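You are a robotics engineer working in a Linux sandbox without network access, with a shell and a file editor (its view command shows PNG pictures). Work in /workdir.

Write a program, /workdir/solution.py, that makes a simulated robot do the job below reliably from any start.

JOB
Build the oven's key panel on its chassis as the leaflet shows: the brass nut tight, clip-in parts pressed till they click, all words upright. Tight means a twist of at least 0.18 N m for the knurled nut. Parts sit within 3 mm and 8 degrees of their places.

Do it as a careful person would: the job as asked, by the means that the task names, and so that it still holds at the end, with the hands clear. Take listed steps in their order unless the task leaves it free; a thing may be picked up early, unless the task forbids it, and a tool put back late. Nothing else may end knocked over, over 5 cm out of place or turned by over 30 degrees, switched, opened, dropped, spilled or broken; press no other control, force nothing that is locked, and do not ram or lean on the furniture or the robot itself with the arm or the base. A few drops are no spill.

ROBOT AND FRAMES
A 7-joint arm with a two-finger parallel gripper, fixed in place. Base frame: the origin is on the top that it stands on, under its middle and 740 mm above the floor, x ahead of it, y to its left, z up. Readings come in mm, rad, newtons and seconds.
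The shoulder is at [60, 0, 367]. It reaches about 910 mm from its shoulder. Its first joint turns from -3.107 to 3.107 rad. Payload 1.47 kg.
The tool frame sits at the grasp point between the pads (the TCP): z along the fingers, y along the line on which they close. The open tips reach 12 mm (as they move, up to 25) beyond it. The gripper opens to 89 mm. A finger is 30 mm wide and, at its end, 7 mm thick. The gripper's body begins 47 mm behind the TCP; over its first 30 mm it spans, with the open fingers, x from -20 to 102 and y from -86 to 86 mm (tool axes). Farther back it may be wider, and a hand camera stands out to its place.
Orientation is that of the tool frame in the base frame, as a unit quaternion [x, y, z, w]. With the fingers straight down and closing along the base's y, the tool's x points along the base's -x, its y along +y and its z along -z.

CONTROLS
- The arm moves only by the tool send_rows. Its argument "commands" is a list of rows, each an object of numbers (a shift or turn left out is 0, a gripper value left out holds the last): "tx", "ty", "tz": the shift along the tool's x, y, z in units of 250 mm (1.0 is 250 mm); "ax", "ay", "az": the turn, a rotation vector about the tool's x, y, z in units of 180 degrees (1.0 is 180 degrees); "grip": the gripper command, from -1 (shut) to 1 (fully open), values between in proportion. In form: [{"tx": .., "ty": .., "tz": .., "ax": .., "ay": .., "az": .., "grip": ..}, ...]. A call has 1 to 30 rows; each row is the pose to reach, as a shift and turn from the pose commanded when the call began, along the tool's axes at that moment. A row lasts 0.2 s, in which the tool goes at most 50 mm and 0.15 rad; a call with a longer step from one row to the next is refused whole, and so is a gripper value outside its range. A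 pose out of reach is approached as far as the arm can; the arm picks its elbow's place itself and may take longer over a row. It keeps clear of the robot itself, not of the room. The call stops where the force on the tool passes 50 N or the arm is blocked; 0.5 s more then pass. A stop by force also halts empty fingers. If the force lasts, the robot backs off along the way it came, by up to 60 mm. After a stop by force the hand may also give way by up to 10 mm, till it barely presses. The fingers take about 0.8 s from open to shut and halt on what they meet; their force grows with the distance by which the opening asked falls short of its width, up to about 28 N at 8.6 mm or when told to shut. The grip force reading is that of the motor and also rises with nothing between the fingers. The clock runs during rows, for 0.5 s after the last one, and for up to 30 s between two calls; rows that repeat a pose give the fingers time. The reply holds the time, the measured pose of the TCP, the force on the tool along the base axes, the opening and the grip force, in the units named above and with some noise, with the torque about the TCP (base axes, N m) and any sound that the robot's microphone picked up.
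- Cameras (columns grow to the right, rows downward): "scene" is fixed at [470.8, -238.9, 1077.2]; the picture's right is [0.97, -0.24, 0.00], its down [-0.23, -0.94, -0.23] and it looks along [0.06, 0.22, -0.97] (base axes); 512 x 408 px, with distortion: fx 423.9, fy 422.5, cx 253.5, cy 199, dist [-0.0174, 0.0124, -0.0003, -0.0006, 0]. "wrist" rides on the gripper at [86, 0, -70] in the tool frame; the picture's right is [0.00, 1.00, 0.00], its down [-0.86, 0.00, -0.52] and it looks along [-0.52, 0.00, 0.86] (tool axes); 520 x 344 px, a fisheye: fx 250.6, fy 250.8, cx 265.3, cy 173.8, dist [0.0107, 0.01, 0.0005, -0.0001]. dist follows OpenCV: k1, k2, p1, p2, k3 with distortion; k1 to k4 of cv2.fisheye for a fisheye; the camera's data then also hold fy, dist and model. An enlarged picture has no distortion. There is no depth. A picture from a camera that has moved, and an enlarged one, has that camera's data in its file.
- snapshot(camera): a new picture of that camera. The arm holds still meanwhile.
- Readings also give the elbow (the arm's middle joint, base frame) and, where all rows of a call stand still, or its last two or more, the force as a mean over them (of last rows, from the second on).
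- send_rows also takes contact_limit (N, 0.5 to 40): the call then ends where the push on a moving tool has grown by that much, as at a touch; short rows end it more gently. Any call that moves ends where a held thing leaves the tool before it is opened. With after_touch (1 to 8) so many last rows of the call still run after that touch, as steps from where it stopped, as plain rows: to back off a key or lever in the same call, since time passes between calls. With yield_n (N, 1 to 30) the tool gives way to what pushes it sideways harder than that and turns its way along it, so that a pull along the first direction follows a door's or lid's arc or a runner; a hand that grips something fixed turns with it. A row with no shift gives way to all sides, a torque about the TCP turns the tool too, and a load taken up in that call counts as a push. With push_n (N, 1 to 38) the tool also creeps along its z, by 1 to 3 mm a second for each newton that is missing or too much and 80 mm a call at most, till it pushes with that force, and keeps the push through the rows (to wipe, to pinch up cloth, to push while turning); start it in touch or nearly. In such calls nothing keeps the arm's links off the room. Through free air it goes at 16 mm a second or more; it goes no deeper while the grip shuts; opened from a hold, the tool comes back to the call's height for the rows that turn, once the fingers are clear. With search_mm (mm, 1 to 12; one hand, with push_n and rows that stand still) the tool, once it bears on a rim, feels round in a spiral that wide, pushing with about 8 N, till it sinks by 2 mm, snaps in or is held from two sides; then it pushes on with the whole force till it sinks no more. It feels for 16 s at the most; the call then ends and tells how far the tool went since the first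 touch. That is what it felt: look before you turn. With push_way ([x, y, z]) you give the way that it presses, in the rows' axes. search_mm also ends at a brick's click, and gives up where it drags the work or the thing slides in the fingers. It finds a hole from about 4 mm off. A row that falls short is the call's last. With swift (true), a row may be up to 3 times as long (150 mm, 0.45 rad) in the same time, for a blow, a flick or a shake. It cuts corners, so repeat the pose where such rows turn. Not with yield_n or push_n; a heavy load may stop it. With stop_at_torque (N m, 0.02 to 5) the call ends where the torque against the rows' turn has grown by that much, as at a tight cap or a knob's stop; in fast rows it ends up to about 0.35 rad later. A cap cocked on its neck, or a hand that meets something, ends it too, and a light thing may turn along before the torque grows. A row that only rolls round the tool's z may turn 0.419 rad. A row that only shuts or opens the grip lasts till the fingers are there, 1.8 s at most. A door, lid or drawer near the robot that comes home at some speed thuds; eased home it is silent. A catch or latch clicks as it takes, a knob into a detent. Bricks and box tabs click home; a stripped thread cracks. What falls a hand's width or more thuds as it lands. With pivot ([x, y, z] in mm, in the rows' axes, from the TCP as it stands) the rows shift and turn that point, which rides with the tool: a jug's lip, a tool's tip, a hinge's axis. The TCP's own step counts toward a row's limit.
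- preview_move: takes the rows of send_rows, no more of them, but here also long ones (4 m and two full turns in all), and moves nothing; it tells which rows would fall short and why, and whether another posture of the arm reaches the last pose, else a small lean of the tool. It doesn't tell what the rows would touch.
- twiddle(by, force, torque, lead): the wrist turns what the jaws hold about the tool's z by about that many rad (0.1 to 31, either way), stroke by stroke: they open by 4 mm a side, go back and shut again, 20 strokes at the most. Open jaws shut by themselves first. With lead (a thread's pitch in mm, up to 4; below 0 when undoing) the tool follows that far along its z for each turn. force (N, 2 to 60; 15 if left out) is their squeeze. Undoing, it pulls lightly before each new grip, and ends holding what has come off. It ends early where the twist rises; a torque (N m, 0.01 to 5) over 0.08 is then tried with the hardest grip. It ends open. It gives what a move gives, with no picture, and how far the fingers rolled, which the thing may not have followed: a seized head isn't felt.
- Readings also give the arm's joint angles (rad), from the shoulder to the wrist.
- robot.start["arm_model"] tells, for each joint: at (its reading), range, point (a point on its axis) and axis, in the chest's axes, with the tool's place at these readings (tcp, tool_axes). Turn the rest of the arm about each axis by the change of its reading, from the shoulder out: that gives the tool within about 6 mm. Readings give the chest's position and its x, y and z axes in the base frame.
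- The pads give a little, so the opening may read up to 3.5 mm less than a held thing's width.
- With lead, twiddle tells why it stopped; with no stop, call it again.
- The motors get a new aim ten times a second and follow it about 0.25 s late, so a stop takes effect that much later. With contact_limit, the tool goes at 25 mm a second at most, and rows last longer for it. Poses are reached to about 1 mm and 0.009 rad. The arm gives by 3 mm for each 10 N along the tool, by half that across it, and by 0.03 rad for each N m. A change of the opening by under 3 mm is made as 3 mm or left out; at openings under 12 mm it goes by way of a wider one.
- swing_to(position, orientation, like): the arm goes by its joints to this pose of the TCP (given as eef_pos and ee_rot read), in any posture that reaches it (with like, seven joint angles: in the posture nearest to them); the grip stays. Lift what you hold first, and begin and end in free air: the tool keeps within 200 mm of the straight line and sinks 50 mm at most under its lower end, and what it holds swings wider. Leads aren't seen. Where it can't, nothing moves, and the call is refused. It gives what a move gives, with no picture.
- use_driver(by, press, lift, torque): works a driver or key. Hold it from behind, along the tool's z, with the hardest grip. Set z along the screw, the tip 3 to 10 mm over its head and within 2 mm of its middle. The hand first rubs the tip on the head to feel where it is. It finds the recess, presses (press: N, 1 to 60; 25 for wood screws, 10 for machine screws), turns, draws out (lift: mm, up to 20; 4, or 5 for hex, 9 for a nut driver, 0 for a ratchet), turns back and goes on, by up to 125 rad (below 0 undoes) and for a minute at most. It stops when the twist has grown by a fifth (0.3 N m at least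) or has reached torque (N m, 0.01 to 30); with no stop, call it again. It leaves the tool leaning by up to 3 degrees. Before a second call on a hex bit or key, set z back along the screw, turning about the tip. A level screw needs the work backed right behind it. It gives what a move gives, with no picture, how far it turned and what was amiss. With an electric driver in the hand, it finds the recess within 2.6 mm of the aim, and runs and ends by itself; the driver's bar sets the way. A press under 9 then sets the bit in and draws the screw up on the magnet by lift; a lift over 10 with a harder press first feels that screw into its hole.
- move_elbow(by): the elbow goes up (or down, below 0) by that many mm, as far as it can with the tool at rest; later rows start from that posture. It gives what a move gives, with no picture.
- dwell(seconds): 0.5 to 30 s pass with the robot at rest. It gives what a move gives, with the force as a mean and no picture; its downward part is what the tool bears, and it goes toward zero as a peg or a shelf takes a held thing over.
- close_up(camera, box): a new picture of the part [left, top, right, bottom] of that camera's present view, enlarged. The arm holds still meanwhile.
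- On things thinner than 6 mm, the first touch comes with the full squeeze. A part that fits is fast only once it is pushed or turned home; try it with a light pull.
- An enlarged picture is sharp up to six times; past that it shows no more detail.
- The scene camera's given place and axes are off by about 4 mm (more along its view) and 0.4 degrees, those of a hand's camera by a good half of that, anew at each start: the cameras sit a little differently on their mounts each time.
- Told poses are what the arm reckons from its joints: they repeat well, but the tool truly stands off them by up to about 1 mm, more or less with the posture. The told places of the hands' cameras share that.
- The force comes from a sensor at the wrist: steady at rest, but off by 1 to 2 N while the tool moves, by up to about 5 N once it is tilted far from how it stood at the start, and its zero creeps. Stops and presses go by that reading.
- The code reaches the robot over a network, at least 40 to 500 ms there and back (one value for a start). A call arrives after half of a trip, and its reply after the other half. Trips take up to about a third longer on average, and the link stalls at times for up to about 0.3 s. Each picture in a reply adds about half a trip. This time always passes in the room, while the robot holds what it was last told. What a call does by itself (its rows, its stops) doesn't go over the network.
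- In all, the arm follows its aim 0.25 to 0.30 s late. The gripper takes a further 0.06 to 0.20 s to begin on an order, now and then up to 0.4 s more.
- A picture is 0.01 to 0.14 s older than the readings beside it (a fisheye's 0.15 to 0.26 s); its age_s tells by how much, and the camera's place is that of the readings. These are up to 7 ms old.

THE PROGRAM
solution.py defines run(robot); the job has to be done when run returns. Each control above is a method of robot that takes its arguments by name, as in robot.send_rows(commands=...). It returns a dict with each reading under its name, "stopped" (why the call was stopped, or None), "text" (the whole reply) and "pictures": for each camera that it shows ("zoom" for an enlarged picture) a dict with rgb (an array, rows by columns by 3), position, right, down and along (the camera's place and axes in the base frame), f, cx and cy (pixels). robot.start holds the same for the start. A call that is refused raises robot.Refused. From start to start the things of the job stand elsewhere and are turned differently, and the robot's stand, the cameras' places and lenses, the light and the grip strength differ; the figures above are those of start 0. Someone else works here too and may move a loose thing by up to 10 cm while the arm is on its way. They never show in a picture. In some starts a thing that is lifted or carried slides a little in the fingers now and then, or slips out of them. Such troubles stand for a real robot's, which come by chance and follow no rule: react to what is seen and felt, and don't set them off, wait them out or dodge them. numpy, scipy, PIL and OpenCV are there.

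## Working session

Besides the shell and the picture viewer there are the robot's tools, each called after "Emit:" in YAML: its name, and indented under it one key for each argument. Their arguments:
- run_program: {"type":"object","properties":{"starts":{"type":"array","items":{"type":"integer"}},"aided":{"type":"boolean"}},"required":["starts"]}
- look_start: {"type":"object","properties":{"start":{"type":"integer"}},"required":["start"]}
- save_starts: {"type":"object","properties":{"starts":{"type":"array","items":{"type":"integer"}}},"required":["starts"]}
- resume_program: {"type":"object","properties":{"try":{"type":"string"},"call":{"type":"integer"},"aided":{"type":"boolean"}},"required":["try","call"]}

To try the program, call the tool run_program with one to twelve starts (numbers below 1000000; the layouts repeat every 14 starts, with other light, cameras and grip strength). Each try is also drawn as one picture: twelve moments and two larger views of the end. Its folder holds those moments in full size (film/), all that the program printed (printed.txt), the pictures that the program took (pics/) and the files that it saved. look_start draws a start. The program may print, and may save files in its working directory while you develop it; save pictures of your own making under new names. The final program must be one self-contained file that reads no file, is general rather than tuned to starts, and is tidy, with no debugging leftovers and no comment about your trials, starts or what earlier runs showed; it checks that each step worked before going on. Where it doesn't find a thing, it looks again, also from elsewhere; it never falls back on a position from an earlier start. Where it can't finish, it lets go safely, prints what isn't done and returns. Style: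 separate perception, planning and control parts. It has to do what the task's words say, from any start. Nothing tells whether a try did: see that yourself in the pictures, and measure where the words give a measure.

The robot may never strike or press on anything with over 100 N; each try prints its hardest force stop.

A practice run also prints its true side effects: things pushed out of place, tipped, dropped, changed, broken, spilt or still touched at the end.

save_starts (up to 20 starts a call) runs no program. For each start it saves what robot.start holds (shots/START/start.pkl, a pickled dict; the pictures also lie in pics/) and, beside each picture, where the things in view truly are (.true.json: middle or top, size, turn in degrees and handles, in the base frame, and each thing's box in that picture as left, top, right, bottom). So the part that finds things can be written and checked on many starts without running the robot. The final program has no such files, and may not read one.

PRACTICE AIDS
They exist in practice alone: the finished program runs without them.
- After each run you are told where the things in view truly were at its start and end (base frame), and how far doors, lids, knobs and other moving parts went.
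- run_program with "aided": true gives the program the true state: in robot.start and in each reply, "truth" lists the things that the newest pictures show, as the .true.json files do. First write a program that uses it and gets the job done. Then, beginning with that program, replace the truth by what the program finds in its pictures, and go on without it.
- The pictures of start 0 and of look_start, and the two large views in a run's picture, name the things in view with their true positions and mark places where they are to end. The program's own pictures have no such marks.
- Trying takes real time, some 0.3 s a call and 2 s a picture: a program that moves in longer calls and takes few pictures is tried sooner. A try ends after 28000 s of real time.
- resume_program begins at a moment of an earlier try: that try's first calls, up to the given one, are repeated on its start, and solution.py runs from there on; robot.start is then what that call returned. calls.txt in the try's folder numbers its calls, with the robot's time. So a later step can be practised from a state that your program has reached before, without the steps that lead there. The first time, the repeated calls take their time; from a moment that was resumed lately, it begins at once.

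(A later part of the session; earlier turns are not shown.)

```bash
cd /workdir && cat src/30_view.py src/32_fit.py src/34_find.py
```

```text
# =============================================================================
# Perception: pictures and the fitting of shapes to them
# =============================================================================

def grain_of(image, blur):
    """Where an image has edges and how they run: (cos, sin) of twice the normal's angle, spread by blur."""
    dx, dy = (cv2.Sobel(image, cv2.CV_32F, order, 1 - order, scale=0.125) for order in (1, 0))
    grain = np.dstack([(dx * dx - dy * dy).sum(2), 2 * (dx * dy).sum(2)])
    power = np.linalg.norm(grain, axis=2, keepdims=True)
    grain *= np.sqrt(power) / (power + 0.01) / (np.sqrt(power) + 0.25)
    return cv2.GaussianBlur(grain, (0, 0), blur) * max(1.0, 0.6 * blur)


class View:
    """A picture with its camera's pose in the base frame, and the fingers that are in it as (shape, pose) pairs."""

    def __init__(self, picture, correction=np.eye(4), hand=()):
        self.rgb = np.asarray(picture["rgb"], np.float32)
        self.told = np.eye(4)
        self.told[:3, :3] = Rotation.from_matrix(np.c_[picture["right"], picture["down"], picture["along"]]).as_matrix()
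        self.told[:3, 3] = picture["position"]
        self.pose = self.told @ correction
        self.focal = np.array([picture["f"], picture.get("fy", picture["f"])], float)
        self.centre = np.array([picture["cx"], picture["cy"]], float)
        self.model, self.dist = picture.get("model"), picture.get("dist")
        self.size = np.array(self.rgb.shape[1::-1])
        self.shade = np.sqrt(self.rgb + 12.0)
        self.hand, self.grain_cache = list(hand), {}

    def grain(self, blur):
        if blur not in self.grain_cache:
            self.grain_cache[blur] = grain_of(cv2.GaussianBlur(self.shade, (0, 0), 0.8), blur)
        return self.grain_cache[blur]

    def pixels(self, points):
        """Pixels of points given in the camera's frame."""
        xy, depth = points[..., :2], points[..., 2:]
        if self.model == "fisheye":
            radius = np.maximum(np.linalg.norm(xy, axis=-1, keepdims=True), 1e-9)
            angle = np.arctan2(radius, depth)
            xy = xy / radius * angle * (1 + sum(k * angle ** (2 * i + 2) for i, k in enumerate(self.dist)))
        else:
            xy = xy / np.maximum(depth, 1e-3)
            if self.model == "radial":
                square = np.minimum((xy ** 2).sum(-1, keepdims=True), 1.0)
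                xy = xy * (1 + self.dist[0] * square + self.dist[1] * square ** 2)
        return xy * self.focal + self.centre

    def project(self, points):
        return self.pixels(apply(inverse(self.pose), points))

    def pixels_per_mm(self, point):
        return self.focal[0] / max(apply(inverse(self.pose), point)[2], 1.0)

    def shows(self, pixels, border=4):
        return ((pixels > border) & (pixels < self.size - 1 - border)).all(-1)

    def sample(self, pixels, image=None):
        image = self.rgb if image is None else image
        grid = np.asarray(pixels, np.float32).reshape(-1, pixels.shape[-2], 2)
        values = cv2.remap(image, grid, None, cv2.INTER_LINEAR, borderMode=cv2.BORDER_REPLICATE)
        return values.reshape(pixels.shape[:-1] + image.shape[2:])

    def flat(self, plane, xs, ys, image=None):
        """The picture as it falls on the plane z = 0 of a pose, with a row for each y, and where it has pixels."""
        x, y = np.meshgrid(xs, ys)
        pixels = self.project(apply(plane, np.dstack([x, y, 0 * x])))
        return self.sample(pixels, image), self.shows(pixels, 1)

    def edge_pixels(self, edges, in_camera):
        """Middles, half spans and outward normals of edge pieces in the picture."""
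        middle = self.pixels(apply(in_camera, edges.points))
        span = self.pixels(apply(in_camera, edges.points + edges.span)) - middle
        normal = unit(span[:, ::-1] * (1, -1))
        outward = self.pixels(apply(in_camera, edges.points + 0.3 * edges.out)) - middle
        return middle, span, normal * np.where((normal * outward).sum(1) < 0, -1.0, 1.0)[:, None]


class Matches:
    """For each edge piece, the few steps in colour that the picture shows across it."""

    def __init__(self, view, edges, in_camera, reach):
        self.view, self.edges = view, edges
        self.middle, span, self.normal = view.edge_pixels(edges, in_camera)
        across = np.arange(-np.ceil(reach) - 3, np.ceil(reach) + 3.1, 0.5)
        grid = (self.middle[:, None, None] + np.linspace(-1, 1, 7)[None, :, None, None] * span[:, None, None]
                + across[None, None, :, None] * self.normal[:, None, None])
        slope = ndimage.gaussian_filter1d(view.sample(grid, view.shade).mean(1), 1.8, axis=1, order=1) * 2
        strength = np.linalg.norm(slope, axis=2)
        strength *= slope.sum(2) * edges.tone[:, None] <= 0
        before, here, after = strength[:, :-2], strength[:, 1:-1], strength[:, 2:]
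        peak = (here > before) & (here >= after) & (np.abs(across[1:-1]) <= reach)
        place = across[1:-1] + 0.25 * (after - before) / np.maximum(2 * here - before - after, 1e-6)
        best = np.argsort(-here * peak, axis=1)[:, :3]
        self.offset = np.take_along_axis(place, best, 1)
        self.strength = np.take_along_axis(here * peak, best, 1)

    def misses(self, in_camera, points=None):
        """How far each piece lies from where it was sought, along its normal, in pixels."""
        points = self.edges.points if points is None else points
        return ((self.view.pixels(apply(in_camera, points)) - self.middle) * self.normal).sum(1)


@dataclass
class Fit:
    pose: np.ndarray
    score: float     # share of the edges in sight that the picture bears out
    seen: float      # share of the edges facing the camera that are in sight


def edges_in_sight(shape, T, view, covers=(), margin=1.0):
    """The edges of a shape at pose T that the view shows, and their share; covers are (shape, pose) pairs."""
    edges = shape.seen_from(apply(inverse(T), view.pose[:3, 3]))
    points = apply(T, edges.points)
    keep = view.shows(view.project(points))
    for cover, place in [*covers, *view.hand]:
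        back = inverse(place)
        keep &= ~cover.hides(apply(back, points), apply(back, view.pose[:3, 3]), margin)
    return edges.pick(keep), edges.weight[keep].sum() / max(edges.weight.sum(), 1e-9)


def solve_edges(sights, place, slack, rounds):
    """Gauss-Newton on values that place(values, index) turns into a shape's pose in each camera.

    sights(values) gives (view, edges) pairs, slack is the prior's deviation for each value, and
    rounds lists (reach, spread) in pixels. Returns the values and the share of edges that agree.
    """
    slack = np.array(slack, float)
    values, score = np.zeros(len(slack)), 0.0
    for reach, spread in rounds:
        found = [(index, Matches(view, edges, place(values, index), reach))
                 for index, (view, edges) in enumerate(sights(values)) if len(edges.points) > 5]
        if not found:
            return values, 0.0
        misses = lambda v: np.concatenate([matches.misses(place(v, index)) for index, matches in found])
        start = misses(values)
        slopes = np.stack([(misses(values + step) - start) * 1e3 for step in np.diag(slack) * 1e-3], 1)
        offset = np.concatenate([matches.offset for _, matches in found])
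        strength = np.concatenate([matches.strength for _, matches in found])
        weight = np.concatenate([matches.edges.weight for _, matches in found])
        clear = strength ** 2 / (strength ** 2 + 0.15 ** 2)
        change, rows = np.zeros(len(slack)), np.arange(len(start))
        for _ in range(6):
            close = 1 / (1 + ((offset - (start + slopes @ change)[:, None]) / spread) ** 2) ** 2
            best = np.argmax(np.sqrt(strength) * clear * close, axis=1)
            trust = weight * (clear * close)[rows, best]
            normal = slopes.T @ (slopes * trust[:, None]) + np.eye(len(slack))
            change = np.linalg.solve(normal, slopes.T @ (trust * (offset[rows, best] - start)) - values / slack)
        values, score = values + change * slack, trust.sum() / weight.sum()
    return values, score


def refine(shape, views, guess, slack, covers=(), rounds=((8, 4), (5, 2), (3, 1.5))):
    """Fit a shape's pose; slack is how far it may shift along and turn about its own axes.

    Of several views each may be off a little, as the arm's told poses are.
    """
    at = lambda values: guess @ pose(values[:3], values[3:6])
    cameras, several = [inverse(view.pose) for view in views], len(views) > 1
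    off = lambda values, index: (*values[6 + 2 * index:8 + 2 * index], 0) if several else 0
    values, score = solve_edges(lambda v: [(view, edges_in_sight(shape, at(v), view, covers)[0]) for view in views],
                                lambda v, index: shifted(cameras[index] @ at(v), off(v, index)),
                                [*slack] + [0.25, 0.25] * len(views) * several, rounds)
    return Fit(at(values), score, max(edges_in_sight(shape, at(values), view, covers)[1] for view in views))


def agreements(shape, view, guess, shifts, blur, covers=()):
    """How well a shape's edges lie along the picture's, for each shift of a guessed pose; blur is in pixels."""
    camera = inverse(view.pose)
    edges, _ = edges_in_sight(shape, guess, view, covers)
    if len(edges.points) < 6:
        return np.zeros(len(shifts))
    edges = edges.pick(np.unique(np.linspace(0, len(edges.points) - 1, 90).astype(int)))
    x, y = view.edge_pixels(edges, camera @ guess)[2].T
    pixels = view.pixels(np.float32(apply(camera @ guess, edges.points)) + np.float32(shifts @ camera[:3, :3].T)[:, None])
    grain = view.sample(pixels, view.grain(blur))
    return np.maximum(grain[..., 0] * (x * x - y * y) + grain[..., 1] * 2 * x * y, 0) @ edges.weight / edges.weight.sum()


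def search(shape, view, guesses, shifts, blur, covers=(), count=1):
    """The best few of the guessed poses, each tried at all the shifts (base frame)."""
    scores = np.array([agreements(shape, view, guess, shifts, blur, covers) for guess in guesses])
    best = []
    while len(best) < count and (not best or scores.max() > 0):
        i, j = np.unravel_index(np.argmax(scores), scores.shape)
        best.append(shifted(guesses[i], shifts[j]))
        scores[:, np.linalg.norm(shifts - shifts[j], axis=1) < 4] = 0
    return best


def grid(reach, step, axes=((1, 0, 0), (0, 1, 0))):
    """Shifts that fill a disc in the plane of two axes."""
    line = np.arange(-np.floor(reach / step), np.floor(reach / step) + 1) * step
    flat = np.array(list(itertools.product(line, line)))
    return flat[np.linalg.norm(flat, axis=1) <= reach] @ np.array(axes, float)


def calibrate(shape, views, guess):
    """Where the hand camera truly sits and where the chassis is, from views taken at several headings."""
    slack = [3, 3, 3, 0.006, 0.006, 0.006, 10, 10, 0.02, 0.002, 0.002, 0.05] + [0.2, 0.2, 0.2] * len(views)
    mount = lambda v: pose(v[:3], v[3:6])
    at = lambda v: guess @ pose(v[6:9], v[9:12])
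    camera = lambda v, index: shifted(views[index].told @ mount(v), v[12 + 3 * index:15 + 3 * index])

    def sights(values):
        for index, view in enumerate(views):
            view.pose = camera(values, index)
            yield view, edges_in_sight(shape, at(values), view)[0]

    values, score = solve_edges(sights, lambda v, index: inverse(camera(v, index)) @ at(v), slack,
                                ((22, 14), (16, 8), (10, 4), (5, 2), (3, 1.5)))
    return mount(values), Fit(at(values), score, 1.0)


ON_TABLE = (4, 4, 0.5, 0.002, 0.002, 0.08)


def find_chassis(shape, view):
    """The chassis in a wide view, found by its dark plate between two strips of wood."""
    xs, ys = np.arange(250, 800, 3.0), np.arange(-520, 480, 3.0)
    flat, shown = view.flat(flat_pose(0, 0, 13), xs, ys)
    warmth = (flat[..., 0] - flat[..., 2]) / (flat.sum(2) + 60) * shown
    x, y = np.meshgrid(*[np.arange(-53, 54) * 3.0] * 2)
    best = []
    for yaw in np.radians(np.arange(-90, 90, 5)):
        across, along = np.abs(x * np.cos(yaw) + y * np.sin(yaw)), np.abs(y * np.cos(yaw) - x * np.sin(yaw))
        strips = (across > 50) & (across < 69) & (along < 138)
        others = (across < 85) & (along < 152) & ~strips
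        match = cv2.filter2D(warmth, -1, strips / strips.sum() - others / others.sum())
        row, column = np.unravel_index(np.argmax(match), match.shape)
        best.append((match[row, column], xs[column], ys[row], yaw))
    _, x, y, yaw = max(best)
    fits = []
    for flip in (0, np.pi):
        guesses = [flat_pose(x, y, PLATE_HEIGHT, yaw + flip + turn) for turn in np.radians(np.arange(-6, 7, 1.5))]
        for guess in search(shape, view, guesses, grid(80, 2.0), 1.0, count=4):
            fits.append(refine(shape, [view], guess, ON_TABLE, rounds=((3, 2), (2, 1))))
    best = max(fits, key=lambda fit: fit.score * fit.seen)
    return Fit(flat_pose(*best.pose[:2, 3], PLATE_HEIGHT, yaw_of(best.pose)), best.score, best.seen)


def find_sheet(sheet, view, chassis, covers):
    """The leaflet or the key card, which lean back on the table behind the chassis."""
    shape, middle, reach, angle = sheet
    x, y, _ = apply(chassis, (*middle, 0))
    turns = yaw_of(chassis) + np.radians(np.arange(-angle, angle + 1, 3))
    rough = search(shape, view, [flat_pose(x, y, 0, turn) @ SHEET_LEAN for turn in turns], grid(reach, 6), 2.5, covers, 6)
    fits = []
    for guess in rough:
        guesses = [flat_pose(*guess[:3, 3], yaw_of(guess) + turn) @ SHEET_LEAN for turn in np.radians(np.arange(-3, 4))]
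        guess = search(shape, view, guesses, grid(10, 2), 1.0, covers)[0]
        fits.append(refine(shape, [view], guess, (3, 2, 2, 0.02, 0.02, 0.01), covers, ((3, 2), (2, 1.5))))
    return max(fits, key=lambda fit: fit.score * min(2 * fit.seen, 1))


def silhouette(view, shape, place, grow=0.0):
    """The pixels that a shape's solids cover."""
    mask = np.zeros(view.rgb.shape[:2], np.uint8)
    camera = inverse(view.pose) @ place
    for low, high in shape.boxes:
        points = apply(camera, list(itertools.product(*np.linspace(low - grow, high + grow, 7).T)))
        points = points[points[:, 2] > 0.2 * np.linalg.norm(points, axis=1)]
        if len(points) > 2:
            cv2.fillConvexPoly(mask, cv2.convexHull(view.pixels(points).astype(np.int32)), 1)
    return mask


def table_colour(view, chassis):
    """The table's colour beside the chassis."""
    flat, shown = view.flat(chassis @ pose((0, 0, -PLATE_HEIGHT)), np.arange(85, 300, 3.0), np.arange(-130, 130, 3.0))
    return np.median(flat[shown], axis=0)


def table_edge(view, chassis):
    """Where the table ends in front of the chassis, as a y of the chassis' frame."""
    ys = np.arange(-420.0, -145.0)
    flat, shown = view.flat(chassis @ pose((0, 0, -PLATE_HEIGHT)), np.arange(-100, 200, 4.0), ys, view.shade)
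    steps = np.linalg.norm(ndimage.gaussian_filter1d(flat, 2.0, axis=0, order=1), axis=2) * shown
    return ys[np.argmax(np.median(steps, axis=1))]


def colour_misses(part, colours, table, steps):
    """How far colours are from a part's own, given that light and glare vary."""
    seen, best = colours / table, np.inf
    glare = np.linspace(0, 2, steps).reshape((-1,) + (1,) * seen.ndim)
    for gain in np.geomspace(0.35, 2.6, steps):
        miss = np.minimum(np.hypot(gain * np.array(part.colour), glare), 250 / table) - seen
        miss = 2.5 * np.linalg.norm(miss, axis=-1) / (seen.mean(-1) + 0.5) + 0.18 * glare[..., 0]
        best = np.minimum(best, miss.min(0) + 0.25 * np.log(gain) ** 2)
    return best


def surface_miss(part, view, place, table):
    """How unlike the part the picture is where it is posed: in colour, and for a spring in the glint of its coils."""
    pixels = view.project(apply(place, part.body.outline(-1.9, part.body.deck - 0.5, 1.5)))
    pixels = pixels[view.shows(pixels)]
    if len(pixels) < 6:
        return 0.5
    miss = 0.6 * max(float(colour_misses(part, np.median(view.sample(pixels), axis=0), table, 32)) - 0.12, 0)
    if part.body.coiled:
        scale, grey = view.pixels_per_mm(place[:3, 3]), view.shade.mean(2)
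        detail = cv2.GaussianBlur(grey, (0, 0), max(0.25 * scale, 0.7)) - cv2.GaussianBlur(grey, (0, 0), 0.8 * scale)
        inside = np.concatenate([part.body.outline(grow, z) for grow in (-3.5, -2, -0.7) for z in (4.5, 9, 13)])
        miss += 0.3 * (0.7 - min(np.percentile(np.abs(view.sample(view.project(apply(place, inside)), detail)), 30) / 0.12, 1))
    return miss


def mark_match(mark, view, place, height):
    """How well a mark at some height on a part matches the picture as it is posed, and turned by half a turn."""
    rows, columns = mark.shape
    xs, ys = ((np.arange(count + 8) - (count + 7) / 2) / MARK_SCALE for count in (columns, rows))
    flat = view.flat(place @ pose(height * UP), xs, ys)[0].mean(2)
    flat -= cv2.GaussianBlur(flat, (0, 0), 3 * MARK_SCALE)
    mark = cv2.GaussianBlur(mark, (0, 0), 0.3 * MARK_SCALE)
    mark -= cv2.GaussianBlur(mark, (0, 0), 3 * MARK_SCALE)
    contrast = flat[6:-6, 6:-6].std()
    return [cv2.matchTemplate(np.ascontiguousarray(image), mark, cv2.TM_CCOEFF_NORMED).max() * contrast / np.hypot(contrast, 2.0)
            for image in (flat, flat[::-1, ::-1])]


@dataclass
class Sighting:
    part: Part
    pose: np.ndarray
    quality: float    # about 0.7 for a good sight of the right part, under 0.35 for a wrong one
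    legible: bool     # its print, if it has one, was read

    @property
    def sure(self):
        return self.legible and self.quality > 0.45


def judge(part, view, fit, table):
    """Whether a fitted shape is this part, with its pose turned the way its print reads."""
    quality = fit.score * min(1.0, fit.seen / 0.8) - surface_miss(part, view, fit.pose, table)
    if part.mark is None:
        return Sighting(part, fit.pose, quality, True)
    upright, turned = mark_match(part.mark, view, fit.pose, part.body.size[2])
    legible = max(upright, turned) > 0.58 and (abs(upright - turned) > 0.15 or not part.worded)
    place = fit.pose @ flat_pose(0, 0, 0, np.pi) if legible and part.worded and turned > upright else fit.pose
    return Sighting(part, place, quality + 0.3 * (min(max(upright, turned), 0.7) - 0.6), legible)


def disc(radius):
    return cv2.getStructuringElement(cv2.MORPH_ELLIPSE, (2 * radius + 1,) * 2)


def things_on_table(view, xs, ys, table, covers):
    """A map of what differs from the table, less the known things."""
    plane = flat_pose(0, 0, 8)
    known = sum(silhouette(view, shape, place, 1.0) for shape, place in covers + view.hand).astype(np.float32)
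    flat, shown = view.flat(plane, xs, ys, cv2.GaussianBlur(view.rgb, (0, 0), 1.0))
    known = (view.flat(plane, xs, ys, known)[0] > 0) | ~shown
    sharp = np.linalg.norm(view.flat(plane, xs, ys, view.grain(0.5))[0], axis=2)
    light = (flat / table).mean(2)
    tint = np.linalg.norm(flat / table - light[..., None], axis=2) / (light + 0.1)
    bare = (tint < 0.12) & (light > 0.55) & (sharp < 0.25)
    things = cv2.morphologyEx((~bare & ~known).astype(np.uint8), cv2.MORPH_CLOSE, disc(2))
    holes, _ = ndimage.label(things == 0)
    things[np.bincount(holes.ravel())[holes] < 2000] = 1
    return cv2.morphologyEx(things * ~known, cv2.MORPH_OPEN, disc(2))


def find_parts(view, parts, scene, covers, region):
    """All that the view shows of these parts, standing on the table within a region (x0, y0, x1, y1)."""
    xs, ys, table = np.arange(region[0], region[2], 1.0), np.arange(region[1], region[3], 1.0), scene.table
    things = things_on_table(view, xs, ys, table, covers)
    on_table = scene.from_edge(np.dstack([*np.meshgrid(xs, ys), np.zeros(things.shape)])) > 6
    sightings = []
    for body in sorted({part.body for part in parts}, key=lambda body: -body.size[0] * body.size[1]):
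        room = (cv2.distanceTransform(things, cv2.DIST_L2, 5) > 0.3 * body.size[1]) & on_table
        labels, count = ndimage.label(room)
        step = 1 if body.size[0] < 15 else 2
        turns = [0.0] if body.round else np.arange(0, np.pi, min(5.0 / body.size[0], 0.2))
        for label in range(1, count + 1):
            rows, columns = np.nonzero(labels[::step, ::step] == label)
            if not 0 < len(rows) < 8000:
                continue
            spots = np.c_[xs[::step][columns], ys[::step][rows], 0 * rows]
            middle = spots.mean(0)
            guesses = [flat_pose(*middle, turn) for turn in turns]
            for guess in search(body.shape, view, guesses, spots - middle, step, covers, 2 + len(rows) * step ** 2 // 500):
                fit = refine(body.shape, [view], guess, ON_TABLE, covers, ((4, 2), (3, 1.5), (2, 1)))
                seen = [judge(part, view, fit, table) for part in parts if part.body is body]
                sightings += [sighting for sighting in seen if sighting.quality > 0.25]
                if max(sighting.quality for sighting in seen) > (0.52 if body.size[0] > 30 else 0.65):
                    outline = apply(fit.pose, body.outline(-1.0))[:, :2] - region[:2]
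                    cv2.fillConvexPoly(things, cv2.convexHull(outline.astype(np.int32)), 0)
    return sightings


def overlap(body, place, other, its_place):
    """Whether two standing bodies claim the same piece of table."""
    def reaches_into(a, A, b, B):
        local = apply(inverse(B) @ A, np.r_[a.outline(-3.0), [(0, 0, 0)]])[:, :2]
        half = np.array(b.size[:2]) / 2
        return (np.linalg.norm(local, axis=1) < half[0] if b.round else (np.abs(local) < half).all(1)).any()
    return reaches_into(body, place, other, its_place) or reaches_into(other, its_place, body, place)


def assign(sightings):
    """One sighting for each part, the surest first; a small thing inside a large one is part of that."""
    rank = lambda sighting: sighting.quality + 0.1 * np.log(sighting.part.body.size[0] / 20) + 0.1 * sighting.legible
    chosen = {}
    for new in sorted(sightings, key=rank, reverse=True):
        if new.part not in chosen and not any(overlap(new.part.body, new.pose, old.part.body, old.pose) for old in chosen.values()):
            chosen[new.part] = new
    return chosen
```

```bash
cd /workdir && cat src/36_track.py src/38_fallen.py; cat dev/sounds.py dev/sum.sh tr.sh dev/ed.py
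```

```text
def track(shape, view, guess, reach, turns, slack, covers, axes=((1, 0, 0), (0, 1, 0))):
    """Fit a shape that lies within reach of a guess, in the plane of two axes and with one of a few turns."""
    scale = view.pixels_per_mm(guess[:3, 3])
    step = max(reach / 9, 1.5 / scale)
    guesses = [guess @ pose(turn=turn) for turn in turns]
    rounds = ((max(4, 1.2 * step * scale), 3), (4, 2), (3, 1.5))
    fits = [refine(shape, [view], start, slack, covers, rounds)
            for start in search(shape, view, guesses, grid(reach, step, axes), round(0.7 * step * scale), covers, 2)]
    return max(fits, key=lambda fit: fit.score)


def sight_standing(kin, view, guess, table, covers):
    """A closer sight of what stands upright at the guessed pose, which is one of a few parts of the same build."""
    body = kin[0].body
    turns = [(0, 0, 0)] if body.round else [(0, 0, turn) for turn in np.radians(np.arange(-9, 10, 3))]
    fit = track(body.shape, view, guess, 10, turns, (2, 2, 0.2, 0.002, 0.002, 0.05), covers)
    fit.pose = flat_pose(*fit.pose[:2, 3], guess[2, 3], yaw_of(fit.pose))
    return max((judge(part, view, fit, table) for part in kin), key=lambda sighting: sighting.quality)


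def has_slid(body, place, before, after):
    """Whether a held body has moved in the fingers between two views of the hand camera; its place is that in the first."""
    hand = before.hand[0]
    eye, middle, across = before.pose[:3, 3], apply(place, (0, 0, body.size[2] / 2)), hand[1][:3, 1]
    plane, along = pose(middle), unit(middle - eye)
    plane[:3, :3] = np.c_[across, np.cross(along, across), along]
    xs, ys = (np.arange(-half, half, 0.2) for half in (body.size[1] / 2 + 1, (body.size[0] + body.size[2]) / 2 + 8))
    beyond = 2 * apply(plane, [(x, y, 0) for y in ys for x in xs]) - eye
    covered = lambda shape, T, margin: shape.hides(apply(inverse(T), beyond), apply(inverse(T), eye), margin)
    rows, columns = np.nonzero((covered(body.solid, place, 0.5) & ~covered(*hand, 0.8)).reshape(len(ys), len(xs)))
    steps = []
    for view in (before, after):
        flat = view.flat(view.pose @ inverse(before.pose) @ plane, xs, ys, view.shade)[0]
        slope = np.linalg.norm(ndimage.gaussian_filter(flat, (1.2, 2.5, 0), order=(1, 0, 0)), axis=2)
        steps.append(slope / (slope + 0.08))
    shifts = np.arange(-40, 41)
    likeness = np.array([np.corrcoef(steps[0][rows, columns], steps[1][np.clip(rows + by, 0, len(ys) - 1), columns])[0, 1]
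                         for by in shifts])
    return likeness[np.abs(shifts) <= 2].max() < max(likeness.max() - 0.08, 0.12)


def strangeness(part, view, point, table):
    """For each pixel, from 0 to 1, how unlike the part's surface it is."""
    scale = view.pixels_per_mm(point)
    if part.body.coiled:
        grey = view.shade.mean(2)
        detail = cv2.GaussianBlur(grey, (0, 0), max(0.25 * scale, 0.7)) - cv2.GaussianBlur(grey, (0, 0), 0.8 * scale)
        glint = cv2.morphologyEx(np.abs(detail), cv2.MORPH_CLOSE, disc(round(0.7 * scale)))
        return 1 - np.clip(cv2.morphologyEx(glint, cv2.MORPH_OPEN, disc(round(2.5 * scale))) / 0.35, 0, 1)
    small = cv2.resize(view.rgb, None, fx=0.5, fy=0.5, interpolation=cv2.INTER_AREA)
    miss = np.clip((colour_misses(part, small, table, 12) - 0.1) / 0.35, 0, 1)
    return cv2.resize(np.float32(miss), tuple(view.size))


def directions(step, turn):
    """Unit vectors about a step apart, over the azimuths up to a turn; the axes are among them."""
    for polar in np.linspace(0, np.pi, 2 * round(np.pi / 2 / step) + 1):
        count = max(4 * round(turn * np.sin(polar) / step / 4), 1)
        yield from (heading(turn * k / count) * np.sin(polar) + UP * np.cos(polar) for k in range(count))


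@lru_cache(maxsize=None)
def outlooks(body, count=44):
    """Directions in a body's frame, and for each its edges as seen from there: points, spans, outward normals, shares."""
    towards, tables = np.array(list(directions(0.26, 2 * np.pi))), []
    for toward in towards:
        edges = body.shape.seen_from(body.centre + 220 * unit(toward + 0.01))
        share = np.cumsum(edges.weight * np.linalg.norm(edges.span, axis=1))
        edges = edges.pick(np.searchsorted(share, share[-1] * (np.arange(count) + 0.5) / count))
        rim = edges.outline & ~body.solid.hides(edges.points + 1.5 * edges.out - 100 * toward, body.centre + 1e4 * toward)
        tables.append(np.c_[edges.points - body.centre, edges.span, edges.out, rim / max(rim.sum(), 1)])
    return towards, np.array(tables)


@lru_cache(maxsize=None)
def turns_of(body):
    """Rotations spread over all the ways in which a body can lie."""
    spin = 2 * np.pi / max(24, 2 * round(max(body.size) / 4))
    tilts = [turn_between(up, UP) for up in directions(0.26, 0.0 if body.round else np.pi)]
    return np.array([(pose(turn=(0, 0, yaw)) @ tilt)[:3, :3] for tilt in tilts for yaw in np.arange(0, 2 * np.pi, spin)])


def lookalikes(body, view, strange, centres, step, bins=12):
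    """How like the body a view is for each of its turns and about each of some nearby centres: (scores, column of each centre)."""
    middle, eye = centres.mean(0), view.pose[:3, 3]
    distance, plane = np.linalg.norm(eye - middle), shifted(turn_between(UP, unit(eye - middle)), middle)
    cells = lambda points: np.round(points[..., :2] * distance / (distance - points[..., 2:]) / step).astype(int)
    spots, columns = np.unique(cells(apply(inverse(plane), centres)), axis=0, return_inverse=True)
    half = int(0.62 * np.linalg.norm(body.size) / step) + 3
    line = np.arange(-np.abs(spots).max() - half, np.abs(spots).max() + half + 0.6, 0.5) * step
    flat, shown = view.flat(plane, line, line, cv2.GaussianBlur(np.dstack([view.shade, strange]), (0, 0), 0.2 * step * view.pixels_per_mm(middle)))
    grain = grain_of(flat[..., :3], 1.3) * shown[..., None]
    layers = [np.maximum(grain @ np.float32([np.cos(twice), np.sin(twice)]), 0) for twice in np.arange(bins) * 2 * np.pi / bins]
    layers = np.dstack(layers + [np.where(shown, flat[..., 3], 0.7)])[::2, ::2]
    turns, (towards, tables) = plane[:3, :3].T @ turns_of(body), outlooks(body)
    table = tables[np.argmax(turns[:, 2] @ towards.T, axis=1)]
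    points, spans, outs = (table[..., k:k + 3] @ turns.transpose(0, 2, 1) for k in (0, 3, 6))
    normals = np.round(np.arctan2(spans[..., 0], -spans[..., 1]) / np.pi * bins).astype(int) % bins
    index = lambda points, layer: (cells(points) @ (1, len(layers))) * (bins + 1) + layer
    places = np.c_[index(points, normals), index(points + 1.3 * step * outs, bins), index(points - 1.3 * step * outs, bins)]
    weights = np.c_[np.full(normals.shape, 1 / normals.shape[1]), 0.3 * table[..., 9], -0.6 * table[..., 9]]
    used, places = np.unique(places, return_inverse=True)
    templates = sparse.csr_matrix((np.float32(weights.ravel()), places.ravel(), np.arange(len(turns) + 1) * weights.shape[1]))
    origins = ((spots + np.abs(spots).max() + half) @ (1, len(layers))) * (bins + 1)
    return templates @ np.float32(layers).ravel()[used[:, None] + origins], columns.ravel()


def glimpses(part, views, point, reach, scene, each=5):
    """Poses in which a part may lie near a point, each with how well all the views bear it out."""
    body, turns, tile = part.body, turns_of(part.body), 52
    step, strange = max(1.3, max(body.size) / 26), [strangeness(part, view, point, scene.table) for view in views]
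    if body.round:
        heights = body.size[0] / 2 * np.hypot(turns[:, 2, 0], turns[:, 2, 1]) + body.size[2] / 2 * np.abs(turns[:, 2, 2])
    else:
        heights = np.abs(turns[:, 2]) @ body.size / 2
    level = np.abs(turns[:, 2]).max(1) > 0.999
    line = np.arange(-tile / 2, tile / 2, step)
    for middle in point * (1, 1, 0) + grid(reach + 0.3 * tile, tile):
        centres = middle + np.array(list(itertools.product(line, line, np.arange(heights.min(), 62, step))))
        gaps = clearance(scene.things(part), centres[:, None], 0.0, reach=60.0, floor=False)
        centres = centres[(gaps > 1.5) & (np.minimum(gaps, centres[:, 2]) < heights.max() + step)]
        if len(centres) < 9:
            continue
        seen = [lookalikes(body, view, image, centres, step) for view, image in zip(views, strange)]
        likely = np.argsort(-sum(scores.max(0)[columns] for scores, columns in seen))[:400]
        joint = sum(scores[:, columns[likely]] for scores, columns in seen) / len(views)
        lift = centres[likely, 2] - heights[:, None]
        joint += 0.04 * (level[:, None] & (np.abs(lift) < step)) - (lift < -step)
        for _ in range(each):
            row, column = np.unravel_index(np.argmax(joint), joint.shape)
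            place = pose(centres[likely[column]], Rotation.from_matrix(turns[row]).as_rotvec()) @ pose(-body.centre)
            yield joint[row, column], place
            alike = np.einsum("nij,ij->n", turns, turns[row]) > 1 + 2 * np.cos(0.3)
            joint[np.ix_(alike, np.linalg.norm(centres[likely] - centres[likely[column]], axis=1) < 2.1 * step)] = -1


def weigh(part, views, fit, scene, covers):
    """A sighting from a fit to several views: edges, colour and print count for it, a clash with other things against it."""
    body, place = part.body, fit.pose
    inner = apply(place, np.r_[body.outline(-1.0, body.deck - 1), body.outline(-0.25 * body.size[1], body.size[2] / 3)])
    clash = np.mean(clearance(scene.things(part), inner[:, None], 0.0, floor=False) < -0.8) + np.mean(inner[:, 2] < -0.8)
    quality = fit.score * min(1.0, fit.seen / 0.7) - np.median([surface_miss(part, view, place, scene.table) for view in views])
    quality += 0.03 * place[2, 2] - 1.5 * clash * (scene.over_seat(part, place) is None)
    if body.hollow:
        upturned = place @ body.flip if place[2, 2] > 0 else place
        bore = np.median([mark_match(hole_mark(7.5), view, upturned, body.hollow)[0] for view in views])
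        quality -= max(place[2, 2] * (bore - 0.45), 0)
    if part.mark is None:
        return Sighting(part, place, quality, True)
    top, matches = apply(place, [2 * body.centre]), []
    for view in views:
        eye = view.pose[:3, 3]
        hidden = any(shape.hides(apply(inverse(T), top), apply(inverse(T), eye), 0.5)[0] for shape, T in covers)
        if unit(eye - top[0]) @ place[:3, 2] > 0.3 and not hidden:
            upright, turned = mark_match(part.mark, view, place, body.size[2])
            matches.append(upright - max(turned - upright, 0) if part.worded else upright)
    best = max(matches, default=0.45)
    return Sighting(part, place, quality + 0.5 * (min(best, 0.8) - 0.5), best > 0.58)


def find_fallen(part, views, point, reach, scene):
    """The likeliest pose of a part that lies any way round near a point."""
    body, things = part.body, scene.things(part)
    slack = (3, 3, 3, 0.15, 0.15, 0.002 if body.round else 0.15)
    rough = sorted(glimpses(part, views, point, reach, scene), key=lambda pair: -pair[0])
    wide = max(5, round(0.06 * max(body.size) * views[0].pixels_per_mm(point)))

    def settle(place, rounds):
        near = [(shape, T) for shape, T in things if shape.gap(apply(inverse(T) @ place, [body.centre]))[0] < 70]
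        return weigh(part, views, refine(body.shape, views, place, slack, near, rounds), scene, near)

    quality = lambda sighting: sighting.quality
    guesses = [place for _, place in rough[:16]]
    if np.linalg.norm((scene.seat(part)[:3, 3] - point)[:2]) < reach:
        guesses += [shifted(scene.seat(part), lift * UP) for lift in np.arange(0, body.entry, 3.0)]
    found = [settle(place, ((wide, wide / 2), (4, 2), (3, 1.5))) for place in guesses]
    quarters = (0, 2) if body.round else (0, 1, 2, 3)
    for sighting in sorted(found, key=quality)[-2:]:
        for quarter, half in itertools.product(quarters, (0, 1) if part.worded else (0,)):
            found.append(settle(sighting.pose @ body.rolled((quarter * np.pi / 2, 0, 0)) @ body.rolled((0, 0, half * np.pi)),
                                ((6, 3), (4, 2), (3, 1.5))))
    best = max(found, key=quality)
    nudges = [pose(sign * 3 * axis) for axis in np.eye(3) for sign in (-1, 1)]
    nudges += [body.rolled(sign * 0.12 * axis) for axis in np.eye(3)[:2] for sign in (-1, 1)]
    best = max([best] + [settle(best.pose @ nudge, ((5, 2.5), (3, 1.5), (3, 1.5))) for nudge in nudges], key=quality)
    place, lying = body.tidied(best.pose), body.on_face(best.pose)
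    rests = np.abs(apply(place, body.corners()) - apply(lying, body.corners()))[:, 2].max() < 2.8
    return Sighting(part, lying if rests else place, best.quality, best.legible)
import sys,glob,re
for d in sorted(glob.glob('/workdir/runs/%s_*'%sys.argv[1])):
    T=open(d+'/trace.txt').read().split('== state')[1:]
    for s in T:
        name=re.match(r' \d+ (.*) call',s).group(1)
        snd=[(l.split()[2].split('/')[-2:],re.search(r"heard: ([^']*)",l).group(1)) for l in s.split('\n') if 'heard:' in l]
        n=len(re.findall(r'click/press',s)); prod='prod' in s
        if len(snd)>1 or n>2 or prod or (snd and 'snap' not in snd[-1][1]):
            print(d[-2:],name,'presses',n,'PROD' if prod else '',[('/'.join(a),b) for a,b in snd])
#!/bin/bash
for d in /workdir/runs/$1_*; do echo -n "== ${d##*/}"; grep -E "^DROP|hunt |^look_for|^!!|^grasp.*False|^PRETEND" $d/trace.txt | grep -vE "close_up|swing_to|dwell|purpose" | sed -E 's/^DROP (.*) row ([0-9]+) of ([0-9]+) tip (.).* at .*/\n\1 \2\/\3 \4:/; s/^  hunt.* q (-?[0-9.]+) .*/ h\1/; s/^look_for.* (-?[0-9.]+) *\] (True|False)/ L(\1)/; s/^grasp.*/ G/; s/^!! (.*)/ [\1]/' | awk '{if($0=="")printf "\n"; else printf "%s",$0}' | cut -c1-${2:-330}; echo; done
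#!/bin/bash
grep -v -E '^ *[0-9]+ (swing_to|send_rows|dwell|close_up|snapshot).*[0-9a-zA-Z] *$' /workdir/runs/$1/trace.txt | cut -c1-${2:-200}
def sub(f,a,b,n=1):
    f=f if '/' in f else [x for x in __import__('glob').glob('/workdir/src/%s*'%f)][0]
    s=open(f).read(); assert a in s,(f,a); open(f,'w').write(s.replace(a,b,n))
def between(f,a,b,new):
    f=f if '/' in f else [x for x in __import__('glob').glob('/workdir/src/%s*'%f)][0]
    s=open(f).read(); i=s.index(a); j=s.index(b,i) if b else len(s); open(f,'w').write(s[:i]+new+s[j:])
```

```bash
cd /workdir && python3 dev/sounds.py 023; grep -n -E "^!!" runs/023_*/trace.txt | cut -c1-160
```

```text
56 display cover presses 3  [('click/press', 'snap')]
56 black cap presses 3  [('click/press', 'snap'), ('let_go/press', 'pop'), ('insert/let_go', 'snap')]
57 display cover presses 3  [('click/press', 'snap')]
58 display cover presses 3  [('click/press', 'snap')]
59 display cover presses 3  [('click/press', 'snap')]
59 purple cap presses 4  [('click/press', 'snap'), ('let_go/press', 'pop'), ('insert/let_go', 'snap')]
59 black cap presses 5 PROD [('let_go/press', 'pop'), ('click/press', 'snap')]
60 display cover presses 3  [('click/press', 'snap')]
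60 black cap presses 1  [('click/press', 'snap, pop'), ('let_go/press', 'snap')]
61 display cover presses 3  [('click/press', 'snap')]
62 display cover presses 3  [('click/press', 'snap')]
62 purple cap presses 2  [('click/press', 'snap'), ('let_go/press', 'pop'), ('insert/let_go', 'snap')]
63 display cover presses 3  [('click/press', 'snap')]
64 display cover presses 3  [('click/press', 'snap')]
64 black cap presses 4 PROD [('prod/feel', 'snap')]
65 display cover presses 3  [('click/press', 'snap')]
68 display cover presses 3  [('click/press', 'snap')]
68 yellow cap presses 8 PROD [('let_go/press', 'snap'), ('insert/let_go', 'pop')]
runs/023_start56/trace.txt:116:!! switch board: it slipped out of the fingers
runs/023_start56/trace.txt:726:!! The key panel is built.
runs/023_start57/trace.txt:615:!! STOP key: it slipped out of the fingers
runs/023_start57/trace.txt:747:!! The key panel is built.
runs/023_start58/trace.txt:120:!! display board: its print can't be read
runs/023_start58/trace.txt:548:!! purple cap: its print can't be read
runs/023_start58/trace.txt:778:!! The key panel is built.
runs/023_start59/trace.txt:71:!! beeper: it slid in the fingers
runs/023_start59/trace.txt:127:!! switch board: it is not where it was seen
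runs/023_start59/trace.txt:757:!! The key panel is built.
runs/023_start60/trace.txt:671:!! The key panel is built.
runs/023_start61/trace.txt:116:!! display board: no clear way was found
runs/023_start61/trace.txt:127:!! display board: the jaws did not get it
runs/023_start61/trace.txt:156:!! display board: it is not where it was seen
runs/023_start61/trace.txt:165:!! display board: no clear way was found
runs/023_start61/trace.txt:166:!! display board: no clear way was found
runs/023_start61/trace.txt:167:!! display board: no clear way was found
runs/023_start61/trace.txt:218:!! display board: the arm found no way there
runs/023_start61/trace.txt:259:!! display board: the arm found no way there
runs/023_start61/trace.txt:867:!! The key panel is built.
runs/023_start62/trace.txt:670:!! The key panel is built.
runs/023_start63/trace.txt:99:!! switch board: it slipped out of the fingers
runs/023_start63/trace.txt:722:!! The key panel is built.
runs/023_start64/trace.txt:154:!! scale ring: it is not where it was seen
runs/023_start64/trace.txt:693:!! The key panel is built.
runs/023_start65/trace.txt:213:!! left spring: it is not seen on its place
runs/023_start65/trace.txt:236:!! right spring: it is not where it was seen
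runs/023_start65/trace.txt:705:!! The key panel is built.
runs/023_start67/trace.txt:493:!! white cap: its print can't be read
runs/023_start67/trace.txt:726:!! The key panel is built.
runs/023_start68/trace.txt:237:!! left spring: it slid in the fingers
runs/023_start68/trace.txt:349:!! key frame: it slipped out of the fingers
runs/023_start68/trace.txt:667:!! STOP key: it slid in the fingers
runs/023_start68/trace.txt:761:!! The key panel is built.
```

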